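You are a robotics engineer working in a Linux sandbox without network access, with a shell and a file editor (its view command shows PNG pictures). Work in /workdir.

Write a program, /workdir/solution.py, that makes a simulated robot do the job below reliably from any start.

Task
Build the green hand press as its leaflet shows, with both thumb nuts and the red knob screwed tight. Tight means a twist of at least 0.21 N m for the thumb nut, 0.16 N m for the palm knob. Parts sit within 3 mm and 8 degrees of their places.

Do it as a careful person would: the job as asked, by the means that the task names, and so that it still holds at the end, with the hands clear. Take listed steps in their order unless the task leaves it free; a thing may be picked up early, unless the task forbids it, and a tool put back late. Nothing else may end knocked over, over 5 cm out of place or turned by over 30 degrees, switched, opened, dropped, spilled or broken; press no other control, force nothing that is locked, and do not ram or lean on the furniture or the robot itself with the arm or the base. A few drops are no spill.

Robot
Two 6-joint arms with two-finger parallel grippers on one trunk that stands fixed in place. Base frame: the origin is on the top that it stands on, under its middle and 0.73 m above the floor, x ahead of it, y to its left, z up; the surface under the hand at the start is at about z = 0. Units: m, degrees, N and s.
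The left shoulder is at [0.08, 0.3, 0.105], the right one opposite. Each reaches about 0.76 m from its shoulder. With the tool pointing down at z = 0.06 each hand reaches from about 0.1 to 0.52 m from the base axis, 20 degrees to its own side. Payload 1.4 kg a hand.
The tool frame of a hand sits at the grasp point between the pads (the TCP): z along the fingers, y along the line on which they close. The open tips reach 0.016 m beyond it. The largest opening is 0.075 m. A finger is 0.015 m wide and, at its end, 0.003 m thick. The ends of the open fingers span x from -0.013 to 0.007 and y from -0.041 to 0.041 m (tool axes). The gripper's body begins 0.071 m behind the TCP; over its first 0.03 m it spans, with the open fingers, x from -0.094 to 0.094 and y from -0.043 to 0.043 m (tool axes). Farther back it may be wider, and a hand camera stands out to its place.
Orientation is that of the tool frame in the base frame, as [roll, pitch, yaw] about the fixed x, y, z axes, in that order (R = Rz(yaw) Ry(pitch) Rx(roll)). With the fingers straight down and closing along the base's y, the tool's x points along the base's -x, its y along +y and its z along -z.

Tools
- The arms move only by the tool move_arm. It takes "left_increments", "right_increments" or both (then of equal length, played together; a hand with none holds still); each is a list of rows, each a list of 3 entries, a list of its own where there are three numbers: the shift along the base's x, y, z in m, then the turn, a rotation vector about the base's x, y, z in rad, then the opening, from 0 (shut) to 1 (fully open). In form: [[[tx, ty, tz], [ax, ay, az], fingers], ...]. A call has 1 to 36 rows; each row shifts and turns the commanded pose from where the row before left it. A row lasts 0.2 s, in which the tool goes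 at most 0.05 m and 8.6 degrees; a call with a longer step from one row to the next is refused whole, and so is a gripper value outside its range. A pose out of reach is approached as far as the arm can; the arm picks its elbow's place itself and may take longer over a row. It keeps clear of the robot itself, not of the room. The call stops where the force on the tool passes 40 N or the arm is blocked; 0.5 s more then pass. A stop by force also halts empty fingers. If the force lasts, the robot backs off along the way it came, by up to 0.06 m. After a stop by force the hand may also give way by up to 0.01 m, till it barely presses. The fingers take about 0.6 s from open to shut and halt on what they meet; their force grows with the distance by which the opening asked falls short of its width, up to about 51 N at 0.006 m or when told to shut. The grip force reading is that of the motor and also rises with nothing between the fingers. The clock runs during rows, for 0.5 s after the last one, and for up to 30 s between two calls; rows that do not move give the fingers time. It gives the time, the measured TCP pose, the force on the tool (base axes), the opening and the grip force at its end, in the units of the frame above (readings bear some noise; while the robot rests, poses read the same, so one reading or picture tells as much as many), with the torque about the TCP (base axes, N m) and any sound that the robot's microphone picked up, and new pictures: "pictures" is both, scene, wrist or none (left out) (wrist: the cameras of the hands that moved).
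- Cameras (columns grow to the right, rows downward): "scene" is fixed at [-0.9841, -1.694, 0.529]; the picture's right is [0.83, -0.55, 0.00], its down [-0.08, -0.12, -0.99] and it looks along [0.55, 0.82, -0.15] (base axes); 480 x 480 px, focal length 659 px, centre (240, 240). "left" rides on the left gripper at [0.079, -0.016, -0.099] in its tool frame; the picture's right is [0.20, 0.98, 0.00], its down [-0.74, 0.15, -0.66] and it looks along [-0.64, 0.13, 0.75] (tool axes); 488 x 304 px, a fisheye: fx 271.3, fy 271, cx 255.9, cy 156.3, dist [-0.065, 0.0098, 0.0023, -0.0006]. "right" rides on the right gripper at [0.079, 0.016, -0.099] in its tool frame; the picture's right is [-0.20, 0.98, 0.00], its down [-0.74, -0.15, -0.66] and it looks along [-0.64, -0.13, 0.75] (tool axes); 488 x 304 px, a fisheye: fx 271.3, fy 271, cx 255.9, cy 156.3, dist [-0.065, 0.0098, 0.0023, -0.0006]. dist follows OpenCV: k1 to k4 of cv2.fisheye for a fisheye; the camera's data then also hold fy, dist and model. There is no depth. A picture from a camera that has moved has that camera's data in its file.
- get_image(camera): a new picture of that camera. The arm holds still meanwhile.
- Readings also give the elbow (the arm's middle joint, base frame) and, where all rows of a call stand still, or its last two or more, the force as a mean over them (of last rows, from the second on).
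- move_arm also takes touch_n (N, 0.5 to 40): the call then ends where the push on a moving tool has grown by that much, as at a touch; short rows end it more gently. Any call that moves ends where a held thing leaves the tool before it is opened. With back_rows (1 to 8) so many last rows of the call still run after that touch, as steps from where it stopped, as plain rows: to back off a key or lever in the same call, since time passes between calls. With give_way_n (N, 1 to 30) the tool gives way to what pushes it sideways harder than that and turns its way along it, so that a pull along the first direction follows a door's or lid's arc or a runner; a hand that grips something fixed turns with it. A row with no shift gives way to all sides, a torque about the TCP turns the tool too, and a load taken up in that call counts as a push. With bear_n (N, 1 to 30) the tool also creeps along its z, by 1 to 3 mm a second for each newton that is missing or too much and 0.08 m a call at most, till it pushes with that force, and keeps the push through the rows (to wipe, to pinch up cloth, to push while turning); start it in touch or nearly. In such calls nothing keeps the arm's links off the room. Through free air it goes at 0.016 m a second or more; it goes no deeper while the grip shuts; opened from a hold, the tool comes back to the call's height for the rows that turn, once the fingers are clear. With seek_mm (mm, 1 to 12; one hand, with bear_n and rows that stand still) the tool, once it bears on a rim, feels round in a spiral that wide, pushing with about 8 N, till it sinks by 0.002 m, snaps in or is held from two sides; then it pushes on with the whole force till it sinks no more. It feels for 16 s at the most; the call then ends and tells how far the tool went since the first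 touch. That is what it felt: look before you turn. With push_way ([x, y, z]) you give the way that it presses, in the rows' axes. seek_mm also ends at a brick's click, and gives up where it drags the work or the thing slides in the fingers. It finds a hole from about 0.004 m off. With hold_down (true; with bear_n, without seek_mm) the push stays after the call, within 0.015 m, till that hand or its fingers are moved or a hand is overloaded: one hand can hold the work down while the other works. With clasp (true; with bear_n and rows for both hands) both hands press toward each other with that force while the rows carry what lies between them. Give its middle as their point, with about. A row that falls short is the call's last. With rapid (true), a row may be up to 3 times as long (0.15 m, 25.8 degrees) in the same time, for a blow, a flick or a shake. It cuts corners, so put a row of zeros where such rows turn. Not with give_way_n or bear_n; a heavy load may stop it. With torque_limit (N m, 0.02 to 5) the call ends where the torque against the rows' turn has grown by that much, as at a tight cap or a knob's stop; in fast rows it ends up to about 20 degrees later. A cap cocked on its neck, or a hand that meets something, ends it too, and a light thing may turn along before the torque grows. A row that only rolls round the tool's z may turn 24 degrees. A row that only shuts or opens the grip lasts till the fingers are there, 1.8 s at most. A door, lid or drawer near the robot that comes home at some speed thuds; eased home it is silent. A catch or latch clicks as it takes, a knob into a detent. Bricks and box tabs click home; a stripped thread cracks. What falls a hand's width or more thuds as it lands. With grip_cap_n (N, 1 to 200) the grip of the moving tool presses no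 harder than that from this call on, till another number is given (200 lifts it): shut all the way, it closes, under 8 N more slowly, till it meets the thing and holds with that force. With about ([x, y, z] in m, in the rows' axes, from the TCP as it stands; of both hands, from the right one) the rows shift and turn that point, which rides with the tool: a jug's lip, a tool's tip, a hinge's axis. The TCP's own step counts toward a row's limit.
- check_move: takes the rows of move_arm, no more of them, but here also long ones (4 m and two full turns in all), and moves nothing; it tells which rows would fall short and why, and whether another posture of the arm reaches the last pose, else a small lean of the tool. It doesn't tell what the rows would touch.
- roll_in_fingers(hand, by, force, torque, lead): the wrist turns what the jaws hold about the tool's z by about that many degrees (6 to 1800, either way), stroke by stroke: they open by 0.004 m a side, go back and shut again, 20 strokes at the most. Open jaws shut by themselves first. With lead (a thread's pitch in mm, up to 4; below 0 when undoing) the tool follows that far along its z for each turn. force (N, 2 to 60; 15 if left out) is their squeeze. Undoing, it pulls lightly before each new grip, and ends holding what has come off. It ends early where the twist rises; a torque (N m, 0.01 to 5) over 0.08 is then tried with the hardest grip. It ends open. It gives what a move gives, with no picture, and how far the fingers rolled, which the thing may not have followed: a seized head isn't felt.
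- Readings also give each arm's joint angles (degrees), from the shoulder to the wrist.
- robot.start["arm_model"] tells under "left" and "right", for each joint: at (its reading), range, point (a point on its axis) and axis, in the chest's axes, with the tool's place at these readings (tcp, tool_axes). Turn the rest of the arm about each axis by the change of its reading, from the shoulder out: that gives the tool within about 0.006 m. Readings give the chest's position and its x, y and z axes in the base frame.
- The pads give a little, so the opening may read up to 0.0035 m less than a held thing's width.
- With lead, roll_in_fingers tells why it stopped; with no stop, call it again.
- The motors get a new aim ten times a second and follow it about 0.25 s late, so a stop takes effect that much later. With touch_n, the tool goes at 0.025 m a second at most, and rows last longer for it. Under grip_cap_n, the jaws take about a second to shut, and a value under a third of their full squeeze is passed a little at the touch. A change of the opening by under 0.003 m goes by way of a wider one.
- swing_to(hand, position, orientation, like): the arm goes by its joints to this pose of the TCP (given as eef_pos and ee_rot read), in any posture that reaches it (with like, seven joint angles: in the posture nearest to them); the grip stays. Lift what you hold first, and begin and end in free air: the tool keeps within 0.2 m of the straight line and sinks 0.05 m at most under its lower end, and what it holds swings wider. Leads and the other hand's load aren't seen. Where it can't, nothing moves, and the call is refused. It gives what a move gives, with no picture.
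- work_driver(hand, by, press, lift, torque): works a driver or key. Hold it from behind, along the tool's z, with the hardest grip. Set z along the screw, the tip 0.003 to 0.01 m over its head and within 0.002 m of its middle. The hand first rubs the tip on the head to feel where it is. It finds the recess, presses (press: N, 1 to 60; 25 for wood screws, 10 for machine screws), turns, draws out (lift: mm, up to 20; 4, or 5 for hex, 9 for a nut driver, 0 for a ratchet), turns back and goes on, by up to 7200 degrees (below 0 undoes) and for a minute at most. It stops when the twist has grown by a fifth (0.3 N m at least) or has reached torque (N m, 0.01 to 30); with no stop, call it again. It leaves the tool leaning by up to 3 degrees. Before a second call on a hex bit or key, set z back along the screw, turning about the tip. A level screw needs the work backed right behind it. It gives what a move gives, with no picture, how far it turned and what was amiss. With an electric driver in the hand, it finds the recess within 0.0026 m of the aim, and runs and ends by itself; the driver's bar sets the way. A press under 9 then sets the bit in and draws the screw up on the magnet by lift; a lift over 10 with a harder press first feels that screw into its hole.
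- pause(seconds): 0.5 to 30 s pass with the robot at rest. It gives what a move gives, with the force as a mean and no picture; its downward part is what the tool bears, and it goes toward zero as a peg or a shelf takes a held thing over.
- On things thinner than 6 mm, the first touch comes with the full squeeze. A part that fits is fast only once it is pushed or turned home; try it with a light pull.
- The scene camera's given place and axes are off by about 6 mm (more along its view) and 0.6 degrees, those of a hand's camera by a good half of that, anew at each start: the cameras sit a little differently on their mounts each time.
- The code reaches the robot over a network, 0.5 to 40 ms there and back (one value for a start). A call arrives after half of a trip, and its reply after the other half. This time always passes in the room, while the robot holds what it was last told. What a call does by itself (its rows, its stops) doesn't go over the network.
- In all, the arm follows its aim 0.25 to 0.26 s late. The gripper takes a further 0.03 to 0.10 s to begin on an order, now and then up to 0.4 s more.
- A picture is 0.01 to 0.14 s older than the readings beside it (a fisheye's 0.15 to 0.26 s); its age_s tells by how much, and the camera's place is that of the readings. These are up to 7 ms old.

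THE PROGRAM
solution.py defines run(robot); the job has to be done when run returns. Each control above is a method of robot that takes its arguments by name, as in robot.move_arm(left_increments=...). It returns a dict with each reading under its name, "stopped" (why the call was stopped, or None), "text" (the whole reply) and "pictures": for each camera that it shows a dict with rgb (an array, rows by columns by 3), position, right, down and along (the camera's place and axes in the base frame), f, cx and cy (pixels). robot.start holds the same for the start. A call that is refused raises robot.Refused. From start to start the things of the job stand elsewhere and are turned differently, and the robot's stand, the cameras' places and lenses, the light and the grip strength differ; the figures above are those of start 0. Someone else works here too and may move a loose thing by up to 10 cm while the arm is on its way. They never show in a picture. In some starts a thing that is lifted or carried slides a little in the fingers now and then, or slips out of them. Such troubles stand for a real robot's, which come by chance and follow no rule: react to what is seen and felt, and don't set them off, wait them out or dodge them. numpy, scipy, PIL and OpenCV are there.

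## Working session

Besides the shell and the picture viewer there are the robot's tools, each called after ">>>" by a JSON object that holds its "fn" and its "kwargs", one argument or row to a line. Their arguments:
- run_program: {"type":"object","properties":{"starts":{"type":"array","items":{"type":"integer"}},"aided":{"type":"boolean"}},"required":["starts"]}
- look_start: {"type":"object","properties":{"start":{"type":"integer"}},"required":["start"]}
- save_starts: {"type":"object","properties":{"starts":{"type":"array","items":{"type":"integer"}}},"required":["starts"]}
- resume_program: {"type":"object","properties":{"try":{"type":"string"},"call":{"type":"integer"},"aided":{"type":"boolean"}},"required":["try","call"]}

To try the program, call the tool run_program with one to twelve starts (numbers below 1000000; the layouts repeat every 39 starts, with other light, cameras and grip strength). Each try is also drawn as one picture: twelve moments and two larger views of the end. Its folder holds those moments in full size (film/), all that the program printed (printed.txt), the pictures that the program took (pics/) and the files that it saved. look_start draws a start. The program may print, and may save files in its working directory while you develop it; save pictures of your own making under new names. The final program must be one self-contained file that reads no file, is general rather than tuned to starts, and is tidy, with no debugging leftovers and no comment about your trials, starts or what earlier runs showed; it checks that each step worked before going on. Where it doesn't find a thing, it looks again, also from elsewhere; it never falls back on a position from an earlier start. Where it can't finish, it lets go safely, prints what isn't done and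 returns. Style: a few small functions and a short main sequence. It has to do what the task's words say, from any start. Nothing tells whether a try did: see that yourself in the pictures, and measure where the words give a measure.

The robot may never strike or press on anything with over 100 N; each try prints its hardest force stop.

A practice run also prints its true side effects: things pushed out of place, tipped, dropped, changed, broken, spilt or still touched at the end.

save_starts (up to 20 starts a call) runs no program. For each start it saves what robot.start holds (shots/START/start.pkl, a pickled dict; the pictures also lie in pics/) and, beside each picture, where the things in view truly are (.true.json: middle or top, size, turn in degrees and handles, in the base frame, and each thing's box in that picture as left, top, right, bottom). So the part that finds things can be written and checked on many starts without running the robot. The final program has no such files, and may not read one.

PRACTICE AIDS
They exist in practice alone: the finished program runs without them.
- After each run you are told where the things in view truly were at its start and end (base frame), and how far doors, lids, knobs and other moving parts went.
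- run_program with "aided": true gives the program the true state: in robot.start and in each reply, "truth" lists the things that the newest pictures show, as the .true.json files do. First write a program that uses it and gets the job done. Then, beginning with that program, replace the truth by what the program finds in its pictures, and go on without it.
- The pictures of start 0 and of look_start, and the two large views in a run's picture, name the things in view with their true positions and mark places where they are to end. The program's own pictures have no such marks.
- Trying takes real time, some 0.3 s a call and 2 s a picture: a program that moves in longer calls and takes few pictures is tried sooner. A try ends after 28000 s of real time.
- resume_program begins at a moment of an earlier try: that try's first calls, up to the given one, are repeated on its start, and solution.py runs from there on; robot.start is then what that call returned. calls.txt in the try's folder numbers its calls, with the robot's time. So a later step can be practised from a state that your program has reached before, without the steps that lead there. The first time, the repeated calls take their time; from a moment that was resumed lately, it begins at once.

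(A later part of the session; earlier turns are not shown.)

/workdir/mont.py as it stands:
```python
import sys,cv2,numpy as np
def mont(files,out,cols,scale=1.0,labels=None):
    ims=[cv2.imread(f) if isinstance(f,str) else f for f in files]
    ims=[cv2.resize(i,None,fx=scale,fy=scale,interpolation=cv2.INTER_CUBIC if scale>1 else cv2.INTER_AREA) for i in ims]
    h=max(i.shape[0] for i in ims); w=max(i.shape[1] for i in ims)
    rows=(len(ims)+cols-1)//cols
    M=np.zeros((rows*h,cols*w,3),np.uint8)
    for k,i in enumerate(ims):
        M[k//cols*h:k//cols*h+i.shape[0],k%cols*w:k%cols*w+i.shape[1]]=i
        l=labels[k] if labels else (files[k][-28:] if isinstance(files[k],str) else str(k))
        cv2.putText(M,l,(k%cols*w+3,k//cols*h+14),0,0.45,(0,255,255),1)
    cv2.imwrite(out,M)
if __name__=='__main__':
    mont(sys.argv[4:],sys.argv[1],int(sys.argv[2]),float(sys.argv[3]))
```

View /workdir/tmp/l1.png

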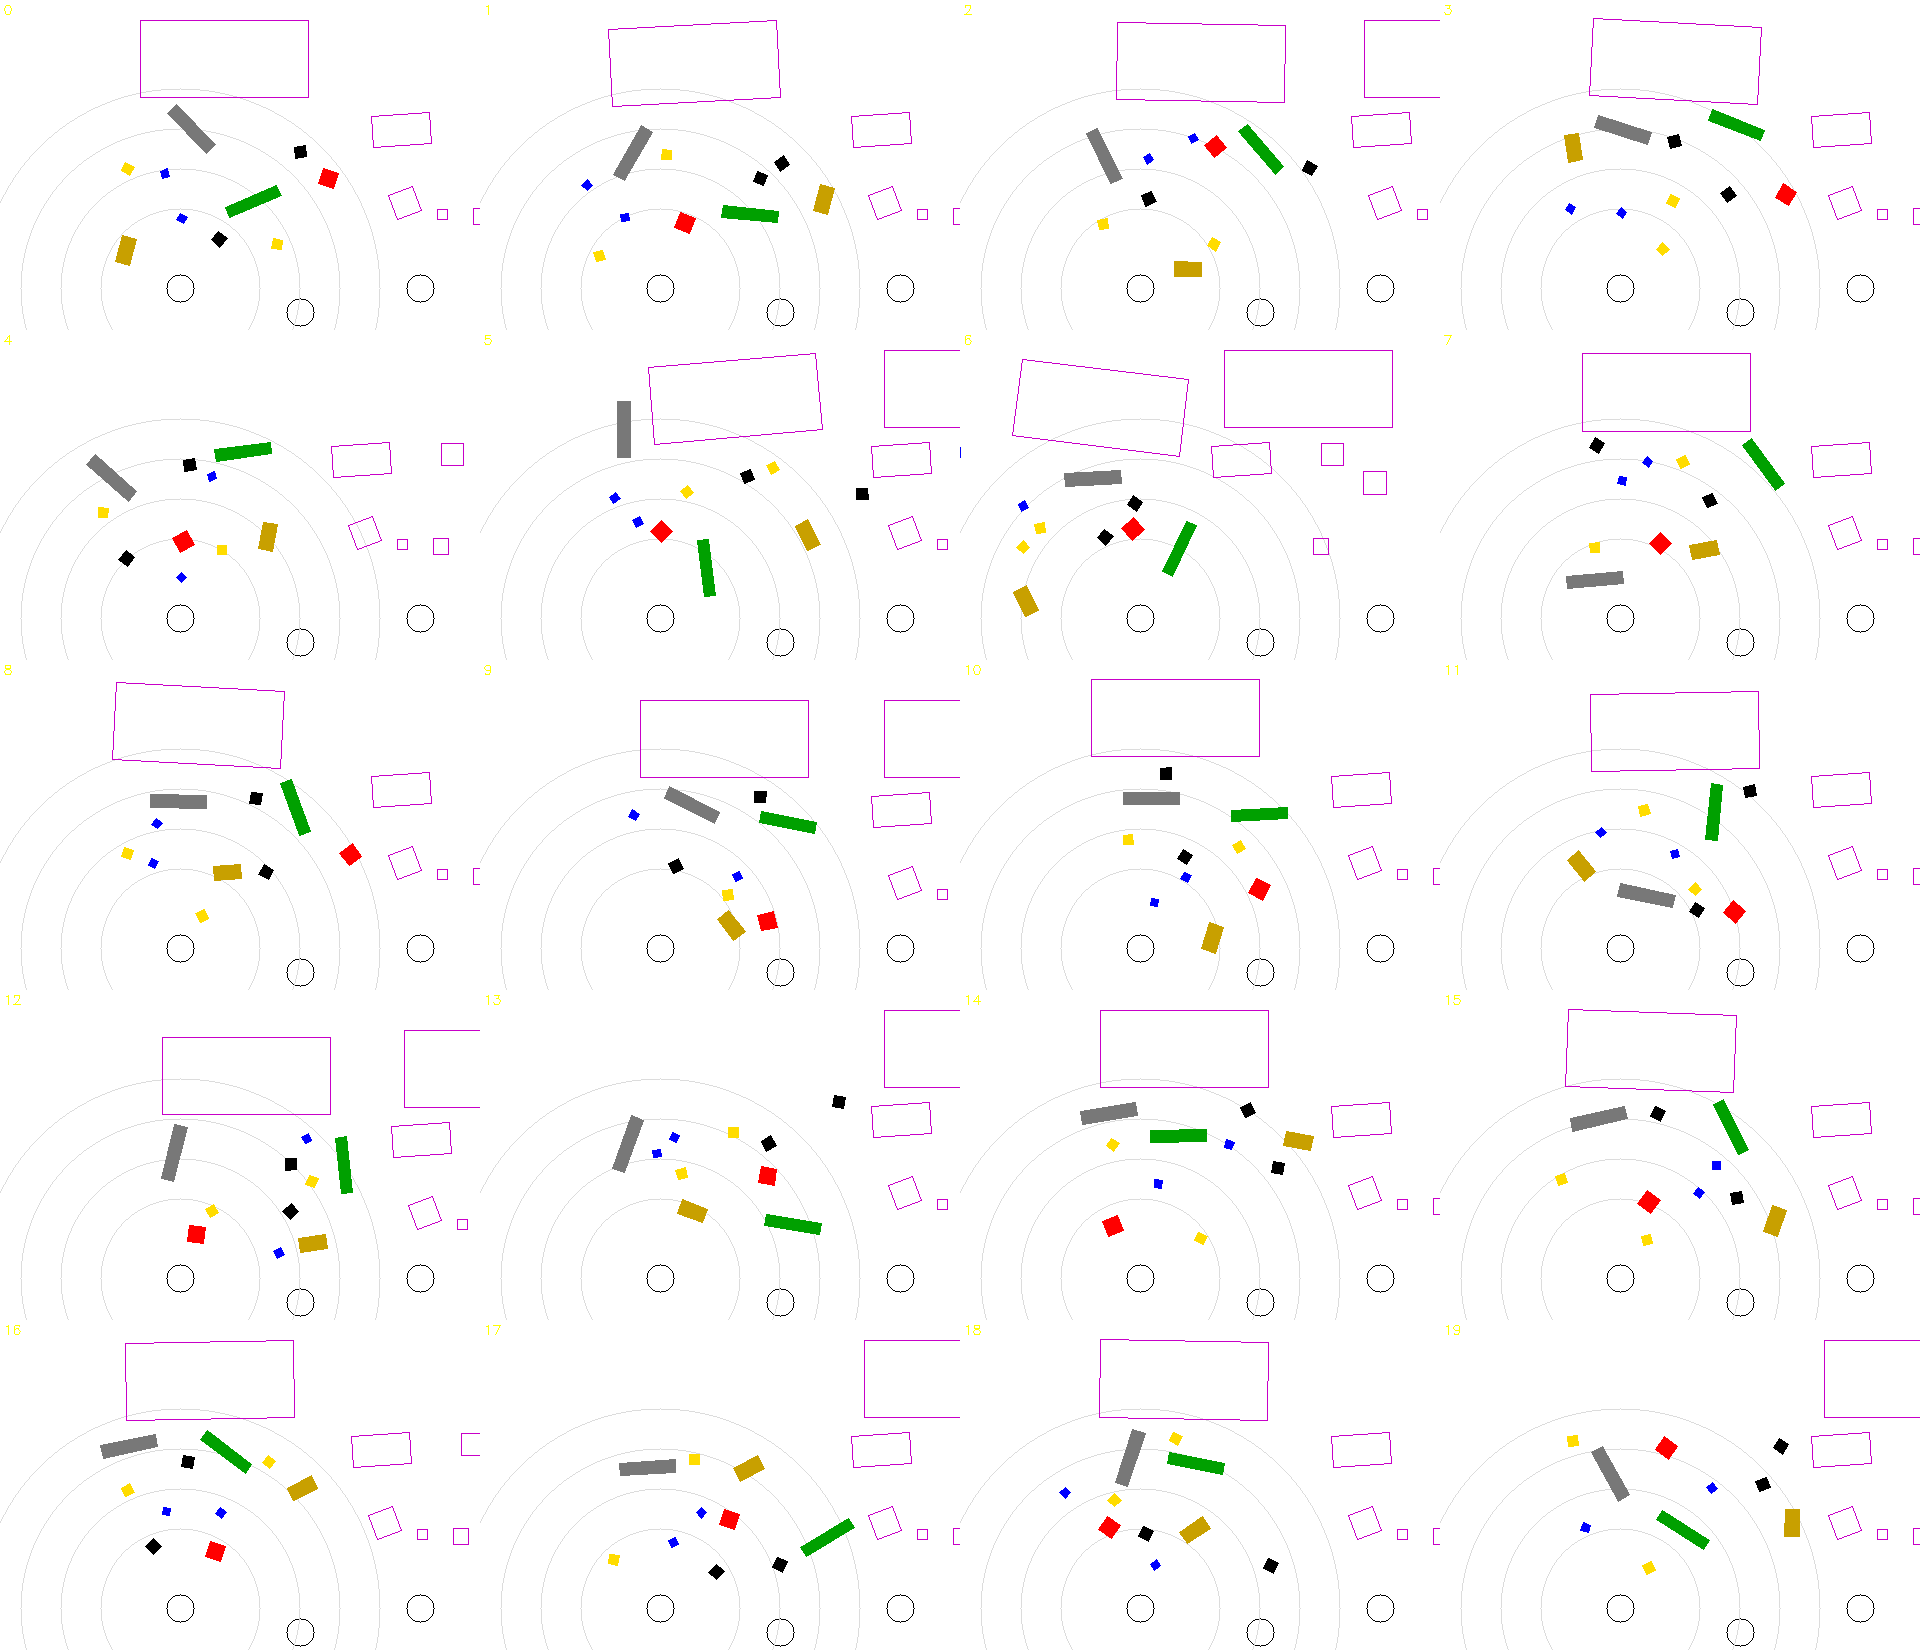

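```bash
cd /workdir; cat > kin.py <<'E'
import numpy as np, pickle
from scipy.spatial.transform import Rotation as Rot
S=pickle.load(open('/workdir/shots/0/start.pkl','rb'))
M=S['arm_model']
def fk(q,side='left'):
    m=M[side];R=np.eye(3);t=np.zeros(3)
    for i in range(7):
        if i==2: continue
        a=np.array(m['axis'][i]);p=np.array(m['point'][i])
        Ri=Rot.from_rotvec(a/np.linalg.norm(a)*np.radians(q[i]-m['at'][i])).as_matrix()
        t=t+R@(p-Ri@p);R=R@Ri
    return t+R@np.array(m['tcp'])+[0,0,0.105], R@np.array(m['tool_axes']).T
from scipy.optimize import least_squares
def ik(p,R,side='left'):
    m=M[side];rg=np.array(m['range']);idx=[0,1,3,4,5,6]
    def f(x):
        q=np.zeros(7);q[idx]=x;a,b=fk(q,side)
        return np.r_[(a-p)*1000,Rot.from_matrix(b@R.T).as_rotvec()*300]
    r=least_squares(f,np.array(m['at'])[idx],bounds=(rg[idx,0],rg[idx,1]))
    return r.x,np.linalg.norm(r.fun)
D=np.diag([-1.,1,-1])
if __name__=='__main__':
    np.set_printoptions(precision=0,suppress=True,linewidth=200)
    for z in (0.005,0.05,0.1,0.13,0.16,0.2,0.24):
        print('z',z)
        for r in (0.08,0.1,0.15,0.2,0.25,0.3,0.35,0.4,0.45,0.5,0.55):
            q,e=ik(np.array([0.06+r,0.3,z]),D);print('  ',r,q[1:4],round(e,1),end=';')
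        print()
E
python3 kin.py
cat > solution.py <<'E'
import numpy as np
from scipy.spatial.transform import Rotation as Rot
D=np.diag([-1.,1,-1])
def ori(yaw=0,pitch=0):
    return Rot.from_euler('ZY',[yaw,-pitch],degrees=True).as_matrix()@D
class Arm:
    def __init__(s,robot,side):
        s.r=robot;s.side=side;st=robot.start
        s.p=np.array(st[side+'_eef_pos']);s.R=Rot.from_euler('xyz',st[side+'_ee_rot'],degrees=True).as_matrix();s.g=1.0
    def go(s,p,R=None,g=None,pic='none',**k):
        R=s.R if R is None else R; g=s.g if g is None else g
        d=np.array(p)-s.p;w=Rot.from_matrix(R@s.R.T).as_rotvec()
        n=int(max(1,np.ceil(np.linalg.norm(d)/0.03),np.ceil(np.linalg.norm(w)/0.12)))
        rows=[[list(d/n),list(w/n),g]]*n+[[[0,0,0],[0,0,0],g]]*2
        o=s.r.move_arm(**{s.side+'_increments':rows},pictures=pic,**k)
        s.p=np.array(p,float);s.R=R;s.g=g
        print(np.round(p,4),o['text'].replace('\n',' | '))
        return o
def run(robot):
    L=Arm(robot,'left')
    L.go([0.4,0.3,0.2],ori(0,20),pic='wrist')
    for z,x in ((0.2,0.47),(0.28,0.53)):
        for y in (0.33,0.23,0.13,0.03):
            L.go([x,y,z],ori(0,42),pic='wrist')
    L.go([0.35,0.2,0.2],ori(0,10),pic='wrist')
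    L.go([0.28,0.2,0.16],ori(0,0),pic='wrist')
    L.go([0.2,0.2,0.16],ori(0,0),pic='wrist')
    L.go([0.25,0.2,0.16],ori(0,-30),pic='both')
E
```

```text
z 0.005
   0.08 [-30. 154.  56.] 0.0;   0.1 [-24. 151.  53.] 0.0;   0.15 [-11. 143.  48.] 0.0;   0.2 [  1. 132.  47.] 0.0;   0.25 [ 11. 121.  48.] 0.0;   0.3 [ 21. 107.  51.] 0.0;   0.35 [31. 92. 56.] 0.0;   0.4 [42. 74. 64.] 0.0;   0.45 [57. 47. 76.] 0.0;   0.5 [73. 16. 88.] 21.1;   0.55 [75. 14. 84.] 59.5;
z 0.05
   0.08 [-34. 145.  68.] 0.0;   0.1 [-28. 143.  65.] 0.0;   0.15 [-15. 135.  60.] 0.0;   0.2 [ -3. 125.  58.] 0.0;   0.25 [  7. 114.  59.] 0.0;   0.3 [ 18. 101.  61.] 0.0;   0.35 [29. 86. 66.] 0.0;   0.4 [41. 66. 73.] 0.0;   0.45 [59. 33. 88.] 0.0;   0.5 [66. 22. 88.] 33.4;   0.55 [71. 14. 87.] 70.0;
z 0.1
   0.08 [-34. 134.  80.] 0.0;   0.1 [-29. 132.  77.] 0.0;   0.15 [-17. 125.  72.] 0.0;   0.2 [ -6. 116.  70.] 0.0;   0.25 [  5. 105.  70.] 0.0;   0.3 [16. 92. 72.] 0.0;   0.35 [27. 76. 76.] 0.0;   0.4 [41. 54. 85.] 0.0;   0.45 [51. 38. 88.] 20.8;   0.5 [58. 27. 88.] 51.4;   0.55 [64. 18. 88.] 85.1;
z 0.13
   0.08 [-33. 127.  86.] 0.0;   0.1 [-28. 125.  84.] 0.0;   0.15 [-17. 118.  79.] 0.0;   0.2 [ -6. 109.  77.] 0.0;   0.25 [ 5. 99. 77.] 0.0;   0.3 [16. 85. 79.] 0.0;   0.35 [28. 68. 84.] 0.0;   0.4 [40. 51. 88.] 10.0;   0.45 [47. 40. 88.] 35.3;   0.5 [54. 30. 88.] 64.1;   0.55 [60. 20. 88.] 96.2;
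z 0.16
   0.08 [-31. 122.  88.] 18.0;   0.1 [-27. 119.  88.] 8.6;   0.15 [-16. 111.  86.] 0.0;   0.2 [ -6. 102.  84.] 0.0;   0.25 [ 5. 91. 84.] 0.0;   0.3 [17. 78. 86.] 0.0;   0.35 [27. 64. 88.] 8.2;   0.4 [36. 53. 88.] 27.5;   0.45 [43. 42. 88.] 50.9;   0.5 [50. 32. 88.] 77.9;   0.55 [56. 22. 88.] 108.4;
z 0.2
   0.08 [-29. 118.  88.] 51.1;   0.1 [-26. 115.  88.] 42.4;   0.15 [-16. 106.  88.] 26.0;   0.2 [-6. 96. 88.] 17.6;   0.25 [ 4. 86. 88.] 17.0;   0.3 [14. 75. 88.] 23.3;   0.35 [23. 65. 88.] 35.2;   0.4 [31. 54. 88.] 52.1;   0.45 [39. 44. 88.] 73.1;   0.5 [46. 34. 88.] 98.0;   0.55 [52. 25. 88.] 126.4;
z 0.24
   0.08 [-28. 114.  88.] 84.2;   0.1 [-25. 111.  88.] 75.9;   0.15 [-16. 103.  88.] 60.0;   0.2 [-7. 94. 88.] 51.0;   0.25 [ 2. 85. 88.] 49.0;   0.3 [11. 75. 88.] 53.3;   0.35 [19. 65. 88.] 63.1;   0.4 [27. 55. 88.] 77.8;   0.45 [35. 45. 88.] 96.7;   0.5 [42. 35. 88.] 119.6;   0.55 [48. 26. 88.] 146.1;
```

>>> {"fn": "run_program", "kwargs": {
  "starts": [0],
  "aided": true
}}

```text
start 0: the program ran to its end; ended at 22 s after 13 calls; force stops 0; side effects: none; picture: runs/004_start0/film.png
truly, at the start (base frame, m): brass die middle [0.153, 0.435, 0.008], turned 164.0 degrees; press ram middle [0.458, 0.271, 0.045], turned -135.0 degrees; press bridge middle [0.276, 0.117, 0.006], turned 113.0 degrees; return spring middle [0.346, 0.337, 0.025], turned -163.0 degrees; stop collar middle [0.358, 0.431, 0.006], turned -30.0 degrees; return spring middle [0.234, 0.295, 0.025], turned -34.0 degrees; stop collar middle [0.169, 0.057, 0.006], turned -99.0 degrees; thumb nut middle [0.4, -0.001, 0.007], turned 97.0 degrees; thumb nut middle [0.182, 0.202, 0.007], turned 47.0 degrees; palm knob middle [0.334, -0.071, 0.015],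 turned 162.0 degrees; separator drum middle [0.455, -0.254, 0.031], turned -86.0 degrees; orange rotor middle [0.273, -0.262, 0.013], turned -70.0 degrees; rotor nut middle [0.243, -0.357, 0.007], turned 90.0 degrees; catch cup middle [0.468, -0.482, 0.028], turned 90.0 degrees; hand press leaflet middle [0.632, 0.188, 0.133], turned -90.0 degrees; gate rest middle [0.238, -0.452, 0.007], turned 0.0 degrees
truly, at the end (base frame, m): brass die middle [0.153, 0.435, 0.008], turned 164.0 degrees; press ram middle [0.458, 0.271, 0.045], turned -135.0 degrees; press bridge middle [0.276, 0.117, 0.006], turned 113.0 degrees; return spring middle [0.346, 0.337, 0.025], turned -163.0 degrees; stop collar middle [0.358, 0.431, 0.006], turned -30.0 degrees; return spring middle [0.234, 0.295, 0.025], turned -34.0 degrees; stop collar middle [0.169, 0.057, 0.006], turned -99.0 degrees; thumb nut middle [0.4, -0.001, 0.007], turned 97.0 degrees; thumb nut middle [0.182, 0.202, 0.007], turned 47.0 degrees; palm knob middle [0.334, -0.071, 0.015], turned 162.0 degrees; separator drum middle [0.455, -0.254, 0.031], turned -86.0 degrees; orange rotor middle [0.273, -0.262, 0.013], turned -70.0 degrees; rotor nut middle [0.243, -0.357, 0.007], turned 90.0 degrees; catch cup middle [0.468, -0.482, 0.028], turned 90.0 degrees; gate rest middle [0.238, -0.452, 0.007], turned 0.0 degrees; spring separator leaflet middle [0.632, -0.422, 0.133], turned -90.0 degrees
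eft_finger_force: 0.2 | left_joint angles: [-4.8, -1.4, 0.0, 98.4, 83.0, 89.9, -4.4] | left_elbow: [0.074, 0.301, 0.3689] | right_eef_pos: [0.3997, -0.2966, 0.1307] | right_ee_rot: [179.5, 0.5, 179.5] | right_force: [0.8, 0.6, -0.5] | right_mean force: [-0.36, -0.07, -0.11] | right_wrist_torque: [0.0, -0.01, -0.02] | right_finger_gap: 0.075 | right_finger_force: 0.3 | right_joint angles: [0.2, 24.8, 0.0, 72.9, 81.8, 89.5, 0.7] | right_elbow: [0.1912, -0.299, 0.345] | left joints allow a turn about the tool's z of: [120.0, -130.0] | chest position: [0.0001, 0.0001, 0.1051] | chest axes: [[1.0, 0.0, 0.0], [0.0, 1.0, 0.0], [0.0, 0.0, 1.0]]
[0.2  0.2  0.16] clock: 21.1 | left_eef_pos: [0.1989, 0.3228, 0.1581] | left_ee_rot: [-179.9, 0.3, -179.6] | left_force: [1.2, -0.4, 1.6] | left_mean force: [0.6, -0.3, 0.42] | left_wrist_torque: [-0.01, 0.01, 0.02] | left_finger_gap: 0.075 | left_finger_force: 0.1 | left_joint angles: [-7.3, -18.8, 0.0, 112.6, 85.9, 89.9, -6.8] | left_elbow: [-0.0051, 0.2921, 0.3549] | right_eef_pos: [0.3997, -0.2966, 0.1307] | right_ee_rot: [179.5, 0.5, 179.5] | right_force: [0.8, -0.3, -0.4] | right_mean force: [-0.15, 0.04, -0.03] | right_wrist_torque: [-0.01, -0.02, -0.03] | right_finger_gap: 0.075 | right_finger_force: 0.0 | right_joint angles: [0.3, 24.8, 0.0, 72.9, 81.8, 89.5, 0.7] | right_elbow: [0.1912, -0.299, 0.345] | left joints allow a turn about the tool's z of: [50.0, -70.0] | chest position: [0.0001, 0.0001, 0.1051] | chest axes: [[1.0, 0.0, 0.0], [0.0, 1.0, 0.0], [0.0, 0.0, 1.0]]
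[0.25 0.2  0.16] clock: 22.1 | left_eef_pos: [0.2071, 0.3227, 0.1547] | left_ee_rot: [-179.6, -4.4, 179.7] | left_force: [-1.0, 0.2, -0.4] | left_wrist_torque: [-0.04, -0.01, 0.0] | left_finger_gap: 0.075 | left_finger_force: 0.2 | left_joint angles: [-6.6, -13.1, 0.0, 110.3, 87.2, 90.1, -6.8] | left_elbow: [0.0199, 0.295, 0.3619] | left hand out of reach, approached as far as the arm can: row 2 (row 2: joint 4 at its end (1 is at the shoulder); short by 0.009 m and 5.0 degrees) | right_eef_pos: [0.3997, -0.2966, 0.1307] | right_ee_rot: [179.5, 0.5, 179.5] | right_force: [0.0, 0.4, 0.0] | right_wrist_torque: [0.0, -0.01, 0.01] | right_finger_gap: 0.075 | right_finger_force: 0.0 | right_joint angles: [0.2, 24.8, 0.0, 72.9, 81.8, 89.5, 0.7] | right_elbow: [0.1912, -0.299, 0.345] | left joints allow a turn about the tool's z of: [20.0, -40.0] | chest position: [0.0001, 0.0001, 0.1051] | chest axes: [[1.0, 0.0, 0.0], [0.0, 1.0, 0.0], [0.0, 0.0, 1.0]]
```

```bash
cd /workdir; ls runs/004_start0 runs/004_start0/pics; cat runs/004_start0/calls.txt | cut -c1-200; cut -c1-520 runs/004_start0/printed.txt; grep -o "left hand out of reach[^|]*" runs/004_start0/printed.txt; python3 mont.py tmp/m1.png 3 1.3 runs/004_start0/pics/*left.png
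```

```text
runs/004_start0:
calls.txt
film
film.png
pics
printed.txt
solution.py

runs/004_start0/pics:
000_left.json
000_left.png
000_right.json
000_right.png
000_scene.json
000_scene.png
001_left.json
001_left.png
002_left.json
002_left.png
003_left.json
003_left.png
005_left.json
005_left.png
006_left.json
006_left.png
007_left.json
007_left.png
009_left.json
009_left.png
010_left.json
010_left.png
011_left.json
011_left.png
012_left.json
012_left.png
014_left.json
014_left.png
015_left.json
015_left.png
016_left.json
016_left.png
016_scene.json
016_scene.png
1 1.6 s move_arm
2 3.3 s move_arm
3 5.0 s move_arm
4 6.7 s move_arm
5 8.5 s move_arm
6 11.6 s move_arm
7 13.3 s move_arm
8 14.6 s move_arm
9 15.4 s move_arm
10 18.1 s move_arm
11 19.6 s move_arm
12 21.1 s move_arm
13 22.1 s move_arm
[0.4 0.3 0.2] clock: 1.6 | left_eef_pos: [0.3974, 0.2972, 0.1991] | left_ee_rot: [-179.7, 19.2, -179.6] | left_force: [0.6, 0.1, 0.5] | left_mean force: [0.8, 0.38, 1.02] | left_wrist_torque: [-0.05, 0.0, 0.01] | left_finger_gap: 0.075 | left_finger_force: 0.1 | left_joint angles: [0.3, 8.4, 0.0, 78.2, 74.1, 89.9, 0.6] | left_elbow: [0.1192, 0.2999, 0.3663] | right_eef_pos: [0.3997, -0.2966, 0.1307] | right_ee_rot: [179.5, 0.5, 179.5] | right_force: [0.6, 0.6, -0.6] | right_mean force: [0.02, 0.08, -0.36] | right_w
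[0.47 0.33 0.2 ] clock: 3.3 | left_eef_pos: [0.4683, 0.3298, 0.1984] | left_ee_rot: [179.8, 41.2, -179.3] | left_force: [1.7, 0.5, 0.5] | left_mean force: [1.52, 0.12, 0.67] | left_wrist_torque: [-0.04, 0.02, 0.04] | left_finger_gap: 0.075 | left_finger_force: 0.1 | left_joint angles: [-4.9, 3.3, 0.0, 91.4, 44.2, 87.4, -3.2] | left_elbow: [0.0951, 0.303, 0.3689] | right_eef_pos: [0.3997, -0.2966, 0.1307] | right_ee_rot: [179.5, 0.5, 179.5] | right_force: [-0.1, 0.7, 0.6] | right_mean force: [-0.11, -0.07, -0.1] | r
[0.47 0.23 0.2 ] clock: 5.0 | left_eef_pos: [0.4705, 0.2298, 0.2012] | left_ee_rot: [180.0, 42.1, 179.4] | left_force: [-1.6, 0.2, -1.1] | left_mean force: [-1.67, 0.23, -1.09] | left_wrist_torque: [-0.01, -0.01, 0.02] | left_finger_gap: 0.075 | left_finger_force: 0.1 | left_joint angles: [11.8, 4.6, 0.0, 89.8, 44.1, 97.5, 8.4] | left_elbow: [0.0999, 0.292, 0.368] | right_eef_pos: [0.3997, -0.2966, 0.1307] | right_ee_rot: [179.5, 0.5, 179.5] | right_force: [2.2, 0.1, 0.3] | right_mean force: [-0.45, -0.44, -0.13] |
[0.47 0.13 0.2 ] clock: 6.7 | left_eef_pos: [0.4701, 0.1286, 0.2007] | left_ee_rot: [-179.7, 42.3, 179.6] | left_force: [-1.5, 0.8, -1.4] | left_mean force: [-1.15, 0.48, -0.93] | left_wrist_torque: [-0.02, 0.01, -0.02] | left_finger_gap: 0.075 | left_finger_force: 0.1 | left_joint angles: [27.2, 12.6, 0.0, 80.2, 48.1, 107.4, 20.5] | left_elbow: [0.1289, 0.2651, 0.3629] | right_eef_pos: [0.3997, -0.2966, 0.1307] | right_ee_rot: [179.5, 0.5, 179.5] | right_force: [-0.3, -0.4, -0.3] | right_mean force: [0.1, 0.24, 0.
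[0.47 0.03 0.2 ] clock: 8.5 | left_eef_pos: [0.4689, 0.0281, 0.2026] | left_ee_rot: [-179.6, 42.1, 179.7] | left_force: [-1.9, 2.2, -0.9] | left_mean force: [-1.54, 0.88, -1.02] | left_wrist_torque: [-0.01, -0.01, -0.05] | left_finger_gap: 0.075 | left_finger_force: 0.0 | left_joint angles: [39.3, 28.0, 0.0, 57.9, 58.9, 114.6, 30.9] | left_elbow: [0.1709, 0.2092, 0.338] | right_eef_pos: [0.3997, -0.2966, 0.1307] | right_ee_rot: [179.5, 0.5, 179.5] | right_force: [-0.7, -0.4, -0.5] | right_mean force: [-0.03, 0.16, 
[0.53 0.33 0.28] clock: 11.6 | left_eef_pos: [0.5333, 0.3312, 0.2812] | left_ee_rot: [179.7, 42.6, -179.3] | left_force: [-2.3, 0.2, -2.1] | left_mean force: [-1.95, 0.31, -1.11] | left_wrist_torque: [0.03, -0.03, 0.06] | left_finger_gap: 0.075 | left_finger_force: 0.1 | left_joint angles: [-4.3, 27.0, 0.0, 40.9, 69.6, 87.8, -2.7] | left_elbow: [0.1989, 0.31, 0.3401] | right_eef_pos: [0.3997, -0.2966, 0.1307] | right_ee_rot: [179.5, 0.5, 179.5] | right_force: [-1.0, 0.4, 0.2] | right_mean force: [0.02, -0.01, -0.12
[0.53 0.23 0.28] clock: 13.3 | left_eef_pos: [0.5301, 0.23, 0.2814] | left_ee_rot: [-179.9, 42.4, 179.4] | left_force: [-2.5, 0.4, -1.8] | left_mean force: [-1.93, -0.05, -2.01] | left_wrist_torque: [-0.02, -0.04, -0.04] | left_finger_gap: 0.075 | left_finger_force: 0.1 | left_joint angles: [10.0, 28.1, 0.0, 38.9, 70.9, 96.3, 7.0] | left_elbow: [0.2022, 0.275, 0.3382] | right_eef_pos: [0.3997, -0.2966, 0.1307] | right_ee_rot: [179.5, 0.5, 179.5] | right_force: [-1.1, 0.0, -0.8] | right_mean force: [0.41, 0.19, 0.0]
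[0.53 0.13 0.28] clock: 14.6 | left_eef_pos: [0.5291, 0.1545, 0.2822] | left_ee_rot: [-179.4, 43.0, 179.6] | left_force: [-0.9, -0.6, -0.5] | left_wrist_torque: [0.0, 0.0, -0.01] | left_finger_gap: 0.075 | left_finger_force: 0.1 | left_joint angles: [20.3, 40.6, 0.0, 16.4, 81.6, 102.9, 14.8] | left_elbow: [0.2401, 0.2338, 0.3051] | left hand out of reach, approached as far as the arm can: row 4 (row 4: the arm can't take that pose from this posture; short by 0.026 m and 0.0 degrees) | right_eef_pos: [0.3997, -0.296
[0.53 0.03 0.28] clock: 15.4 | left_eef_pos: [0.5298, 0.15, 0.2814] | left_ee_rot: [-179.3, 43.2, 179.9] | left_force: [-0.6, 0.3, -0.1] | left_wrist_torque: [0.01, 0.0, -0.01] | left_finger_gap: 0.075 | left_finger_force: 0.1 | left_joint angles: [20.8, 41.3, 0.0, 15.5, 81.7, 103.3, 15.4] | left_elbow: [0.241, 0.231, 0.3029] | left hand out of reach, approached as far as the arm can: row 1 (row 1: the arm can't take that pose from this posture; short by 0.021 m and 0.0 degrees) | right_eef_pos: [0.3997, -0.2966, 0
[0.35 0.2  0.2 ] clock: 18.1 | left_eef_pos: [0.3502, 0.3219, 0.197] | left_ee_rot: [179.6, 10.4, -179.7] | left_force: [0.8, 0.5, 0.1] | left_mean force: [1.12, 0.26, 0.48] | left_wrist_torque: [0.04, 0.02, 0.02] | left_finger_gap: 0.075 | left_finger_force: 0.1 | left_joint angles: [-3.9, 6.4, 0.0, 80.3, 82.9, 89.8, -3.5] | left_elbow: [0.1102, 0.3031, 0.367] | right_eef_pos: [0.3997, -0.2966, 0.1307] | right_ee_rot: [179.5, 0.5, 179.5] | right_force: [0.3, 0.9, -0.8] | right_mean force: [-0.21, -0.04, -0.11] | r
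[0.28 0.2  0.16] clock: 19.6 | left_eef_pos: [0.2793, 0.3216, 0.1582] | left_ee_rot: [-179.9, -0.1, -179.6] | left_force: [1.2, 0.4, 0.9] | left_mean force: [0.59, -0.07, 0.24] | left_wrist_torque: [-0.01, -0.02, 0.0] | left_finger_gap: 0.075 | left_finger_force: 0.2 | left_joint angles: [-4.8, -1.4, 0.0, 98.4, 83.0, 89.9, -4.4] | left_elbow: [0.074, 0.301, 0.3689] | right_eef_pos: [0.3997, -0.2966, 0.1307] | right_ee_rot: [179.5, 0.5, 179.5] | right_force: [0.8, 0.6, -0.5] | right_mean force: [-0.36, -0.07, -0.11]
[0.2  0.2  0.16] clock: 21.1 | left_eef_pos: [0.1989, 0.3228, 0.1581] | left_ee_rot: [-179.9, 0.3, -179.6] | left_force: [1.2, -0.4, 1.6] | left_mean force: [0.6, -0.3, 0.42] | left_wrist_torque: [-0.01, 0.01, 0.02] | left_finger_gap: 0.075 | left_finger_force: 0.1 | left_joint angles: [-7.3, -18.8, 0.0, 112.6, 85.9, 89.9, -6.8] | left_elbow: [-0.0051, 0.2921, 0.3549] | right_eef_pos: [0.3997, -0.2966, 0.1307] | right_ee_rot: [179.5, 0.5, 179.5] | right_force: [0.8, -0.3, -0.4] | right_mean force: [-0.15, 0.04, -0.
[0.25 0.2  0.16] clock: 22.1 | left_eef_pos: [0.2071, 0.3227, 0.1547] | left_ee_rot: [-179.6, -4.4, 179.7] | left_force: [-1.0, 0.2, -0.4] | left_wrist_torque: [-0.04, -0.01, 0.0] | left_finger_gap: 0.075 | left_finger_force: 0.2 | left_joint angles: [-6.6, -13.1, 0.0, 110.3, 87.2, 90.1, -6.8] | left_elbow: [0.0199, 0.295, 0.3619] | left hand out of reach, approached as far as the arm can: row 2 (row 2: joint 4 at its end (1 is at the shoulder); short by 0.009 m and 5.0 degrees) | right_eef_pos: [0.3997, -0.2966, 0
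left hand out of reach, approached as far as the arm can: row 4 (row 4: the arm can't take that pose from this posture; short by 0.026 m and 0.0 degrees) 
left hand out of reach, approached as far as the arm can: row 1 (row 1: the arm can't take that pose from this posture; short by 0.021 m and 0.0 degrees) 
left hand out of reach, approached as far as the arm can: row 2 (row 2: joint 4 at its end (1 is at the shoulder); short by 0.009 m and 5.0 degrees) 
```

View /workdir/tmp/m1.png

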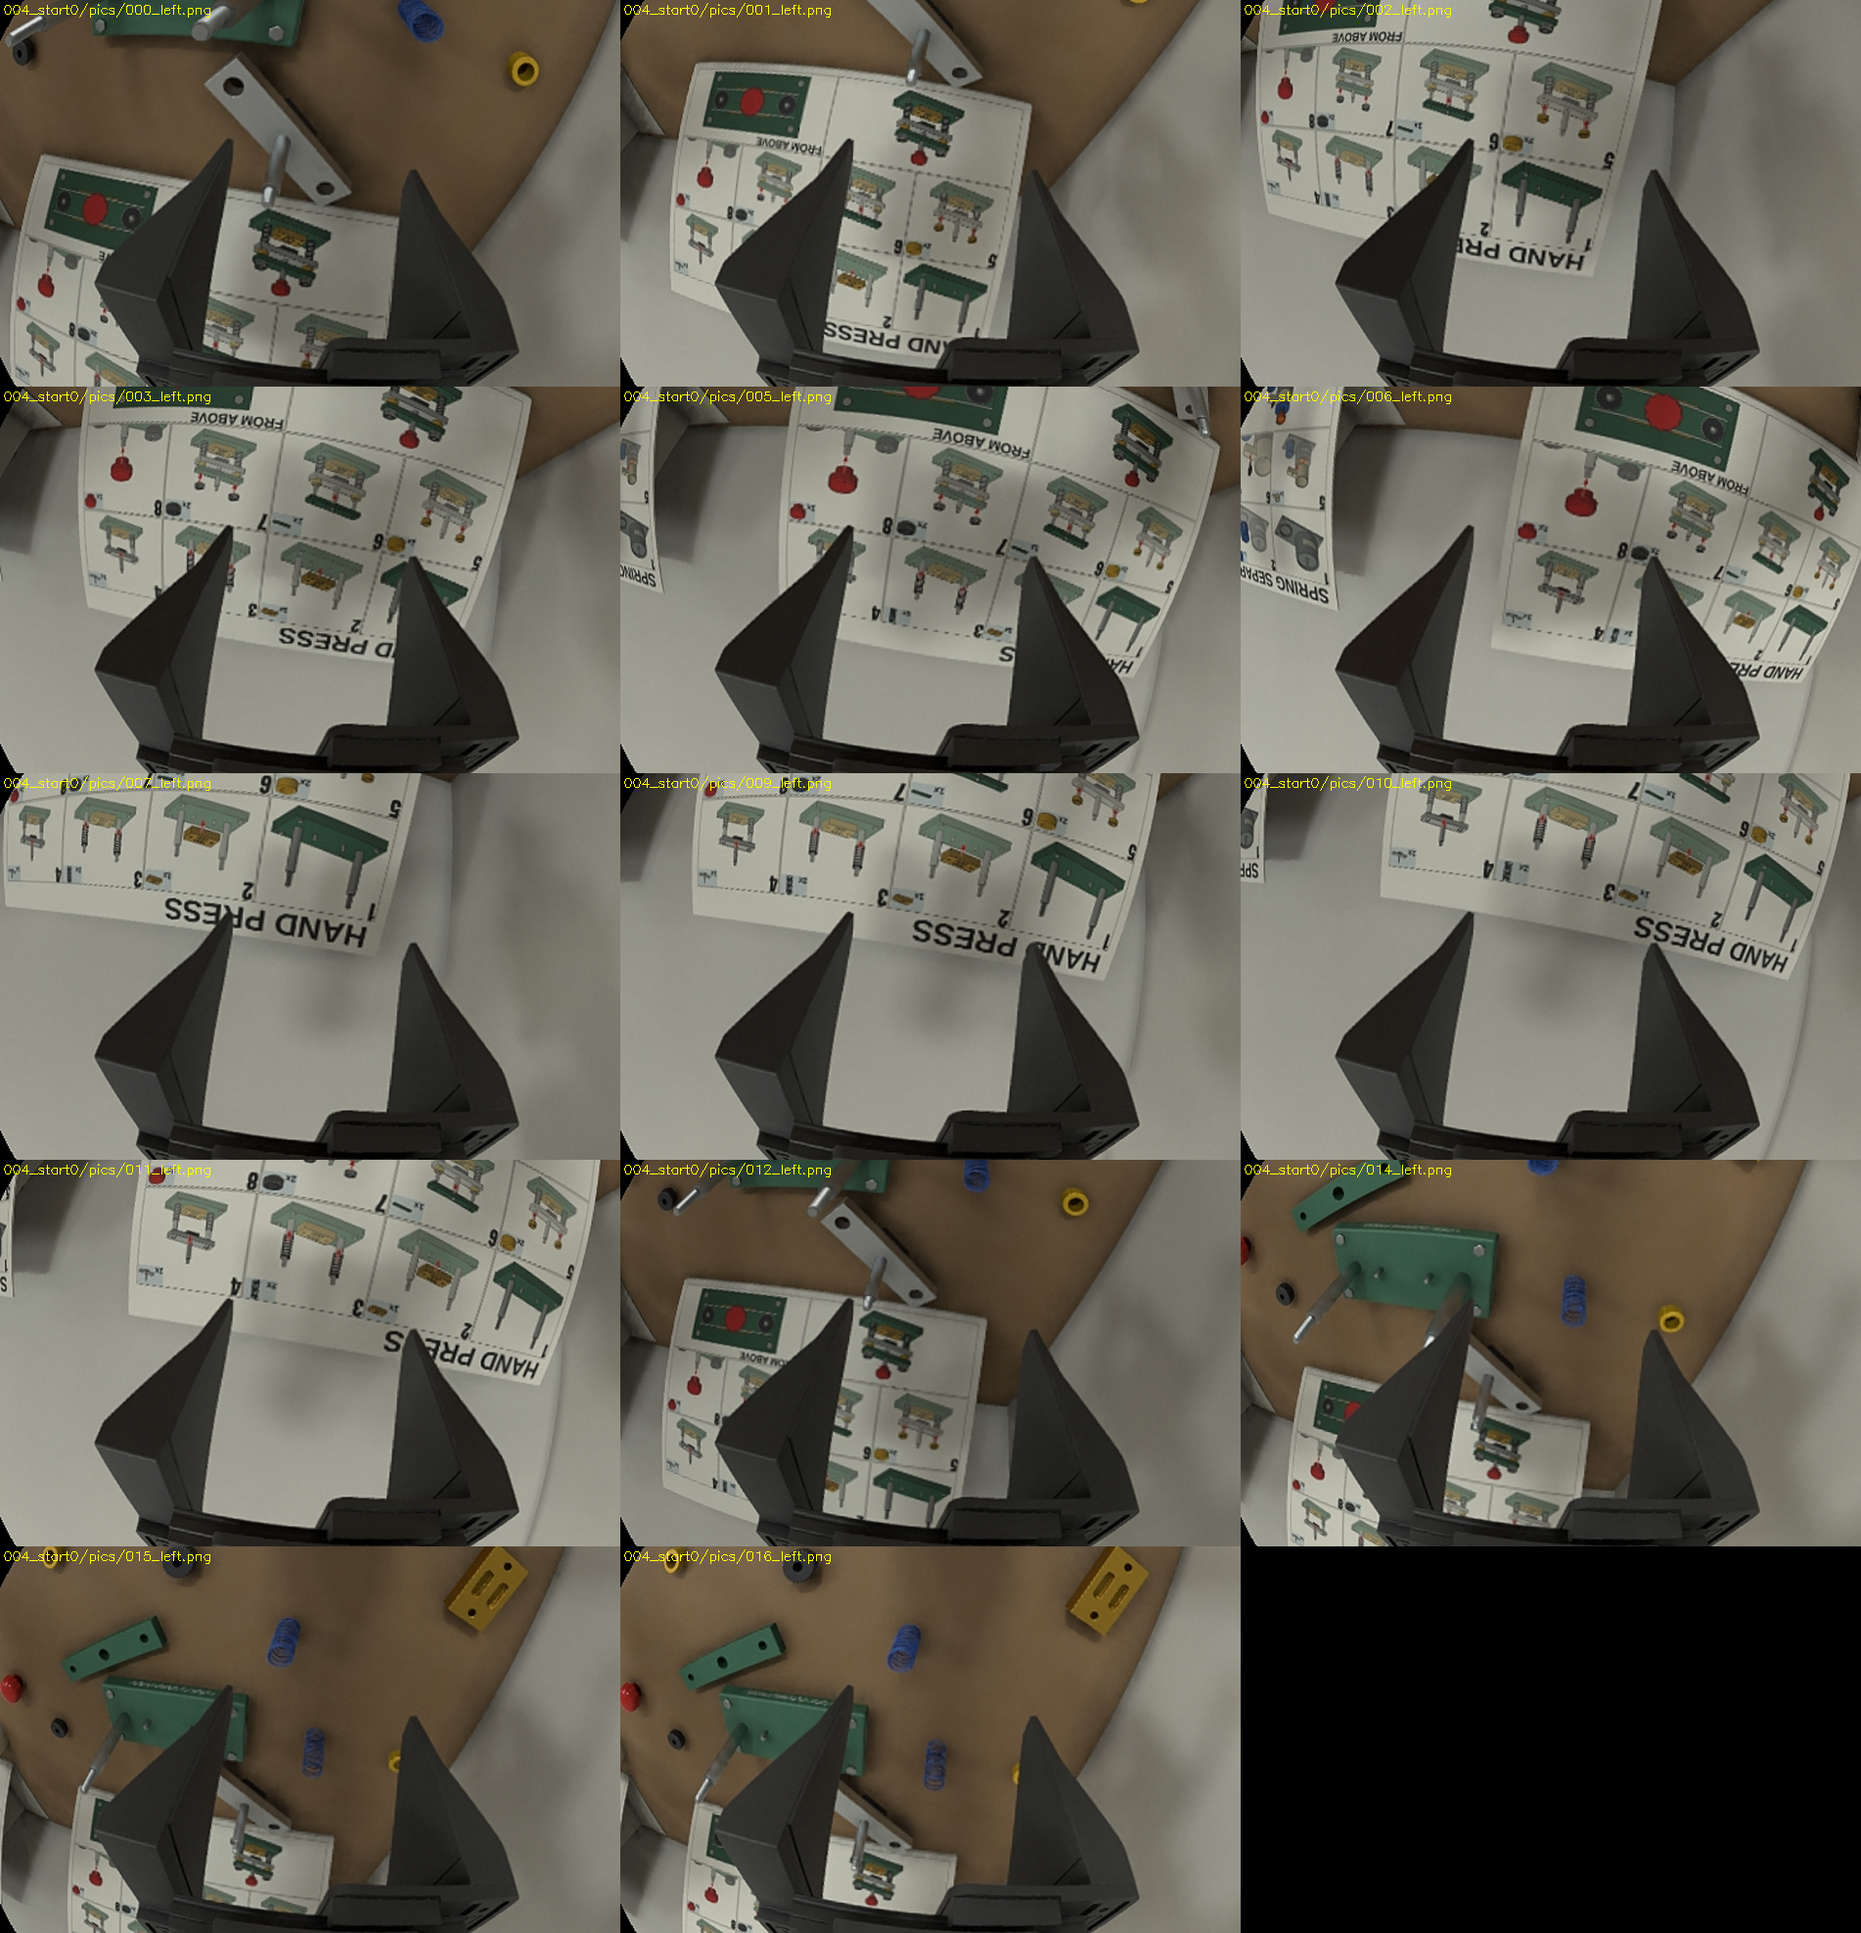

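```bash
cd /workdir; python3 -c "
import cv2
from mont import mont
P='runs/004_start0/pics/'
ims=[cv2.rotate(cv2.imread(P+n+'_left.png')[a:b,c:d],cv2.ROTATE_180) for n,a,b,c,d in [('007',0,140,0,330),('011',0,140,90,420),('003',0,160,60,420),('005',0,160,110,470),('000',120,260,0,330),('010',0,140,100,430)]]
ims=[cv2.convertScaleAbs(i,alpha=1.4) for i in ims]
mont(ims,'tmp/m1.png',2,2.7)"
```

```text
(no output)
```

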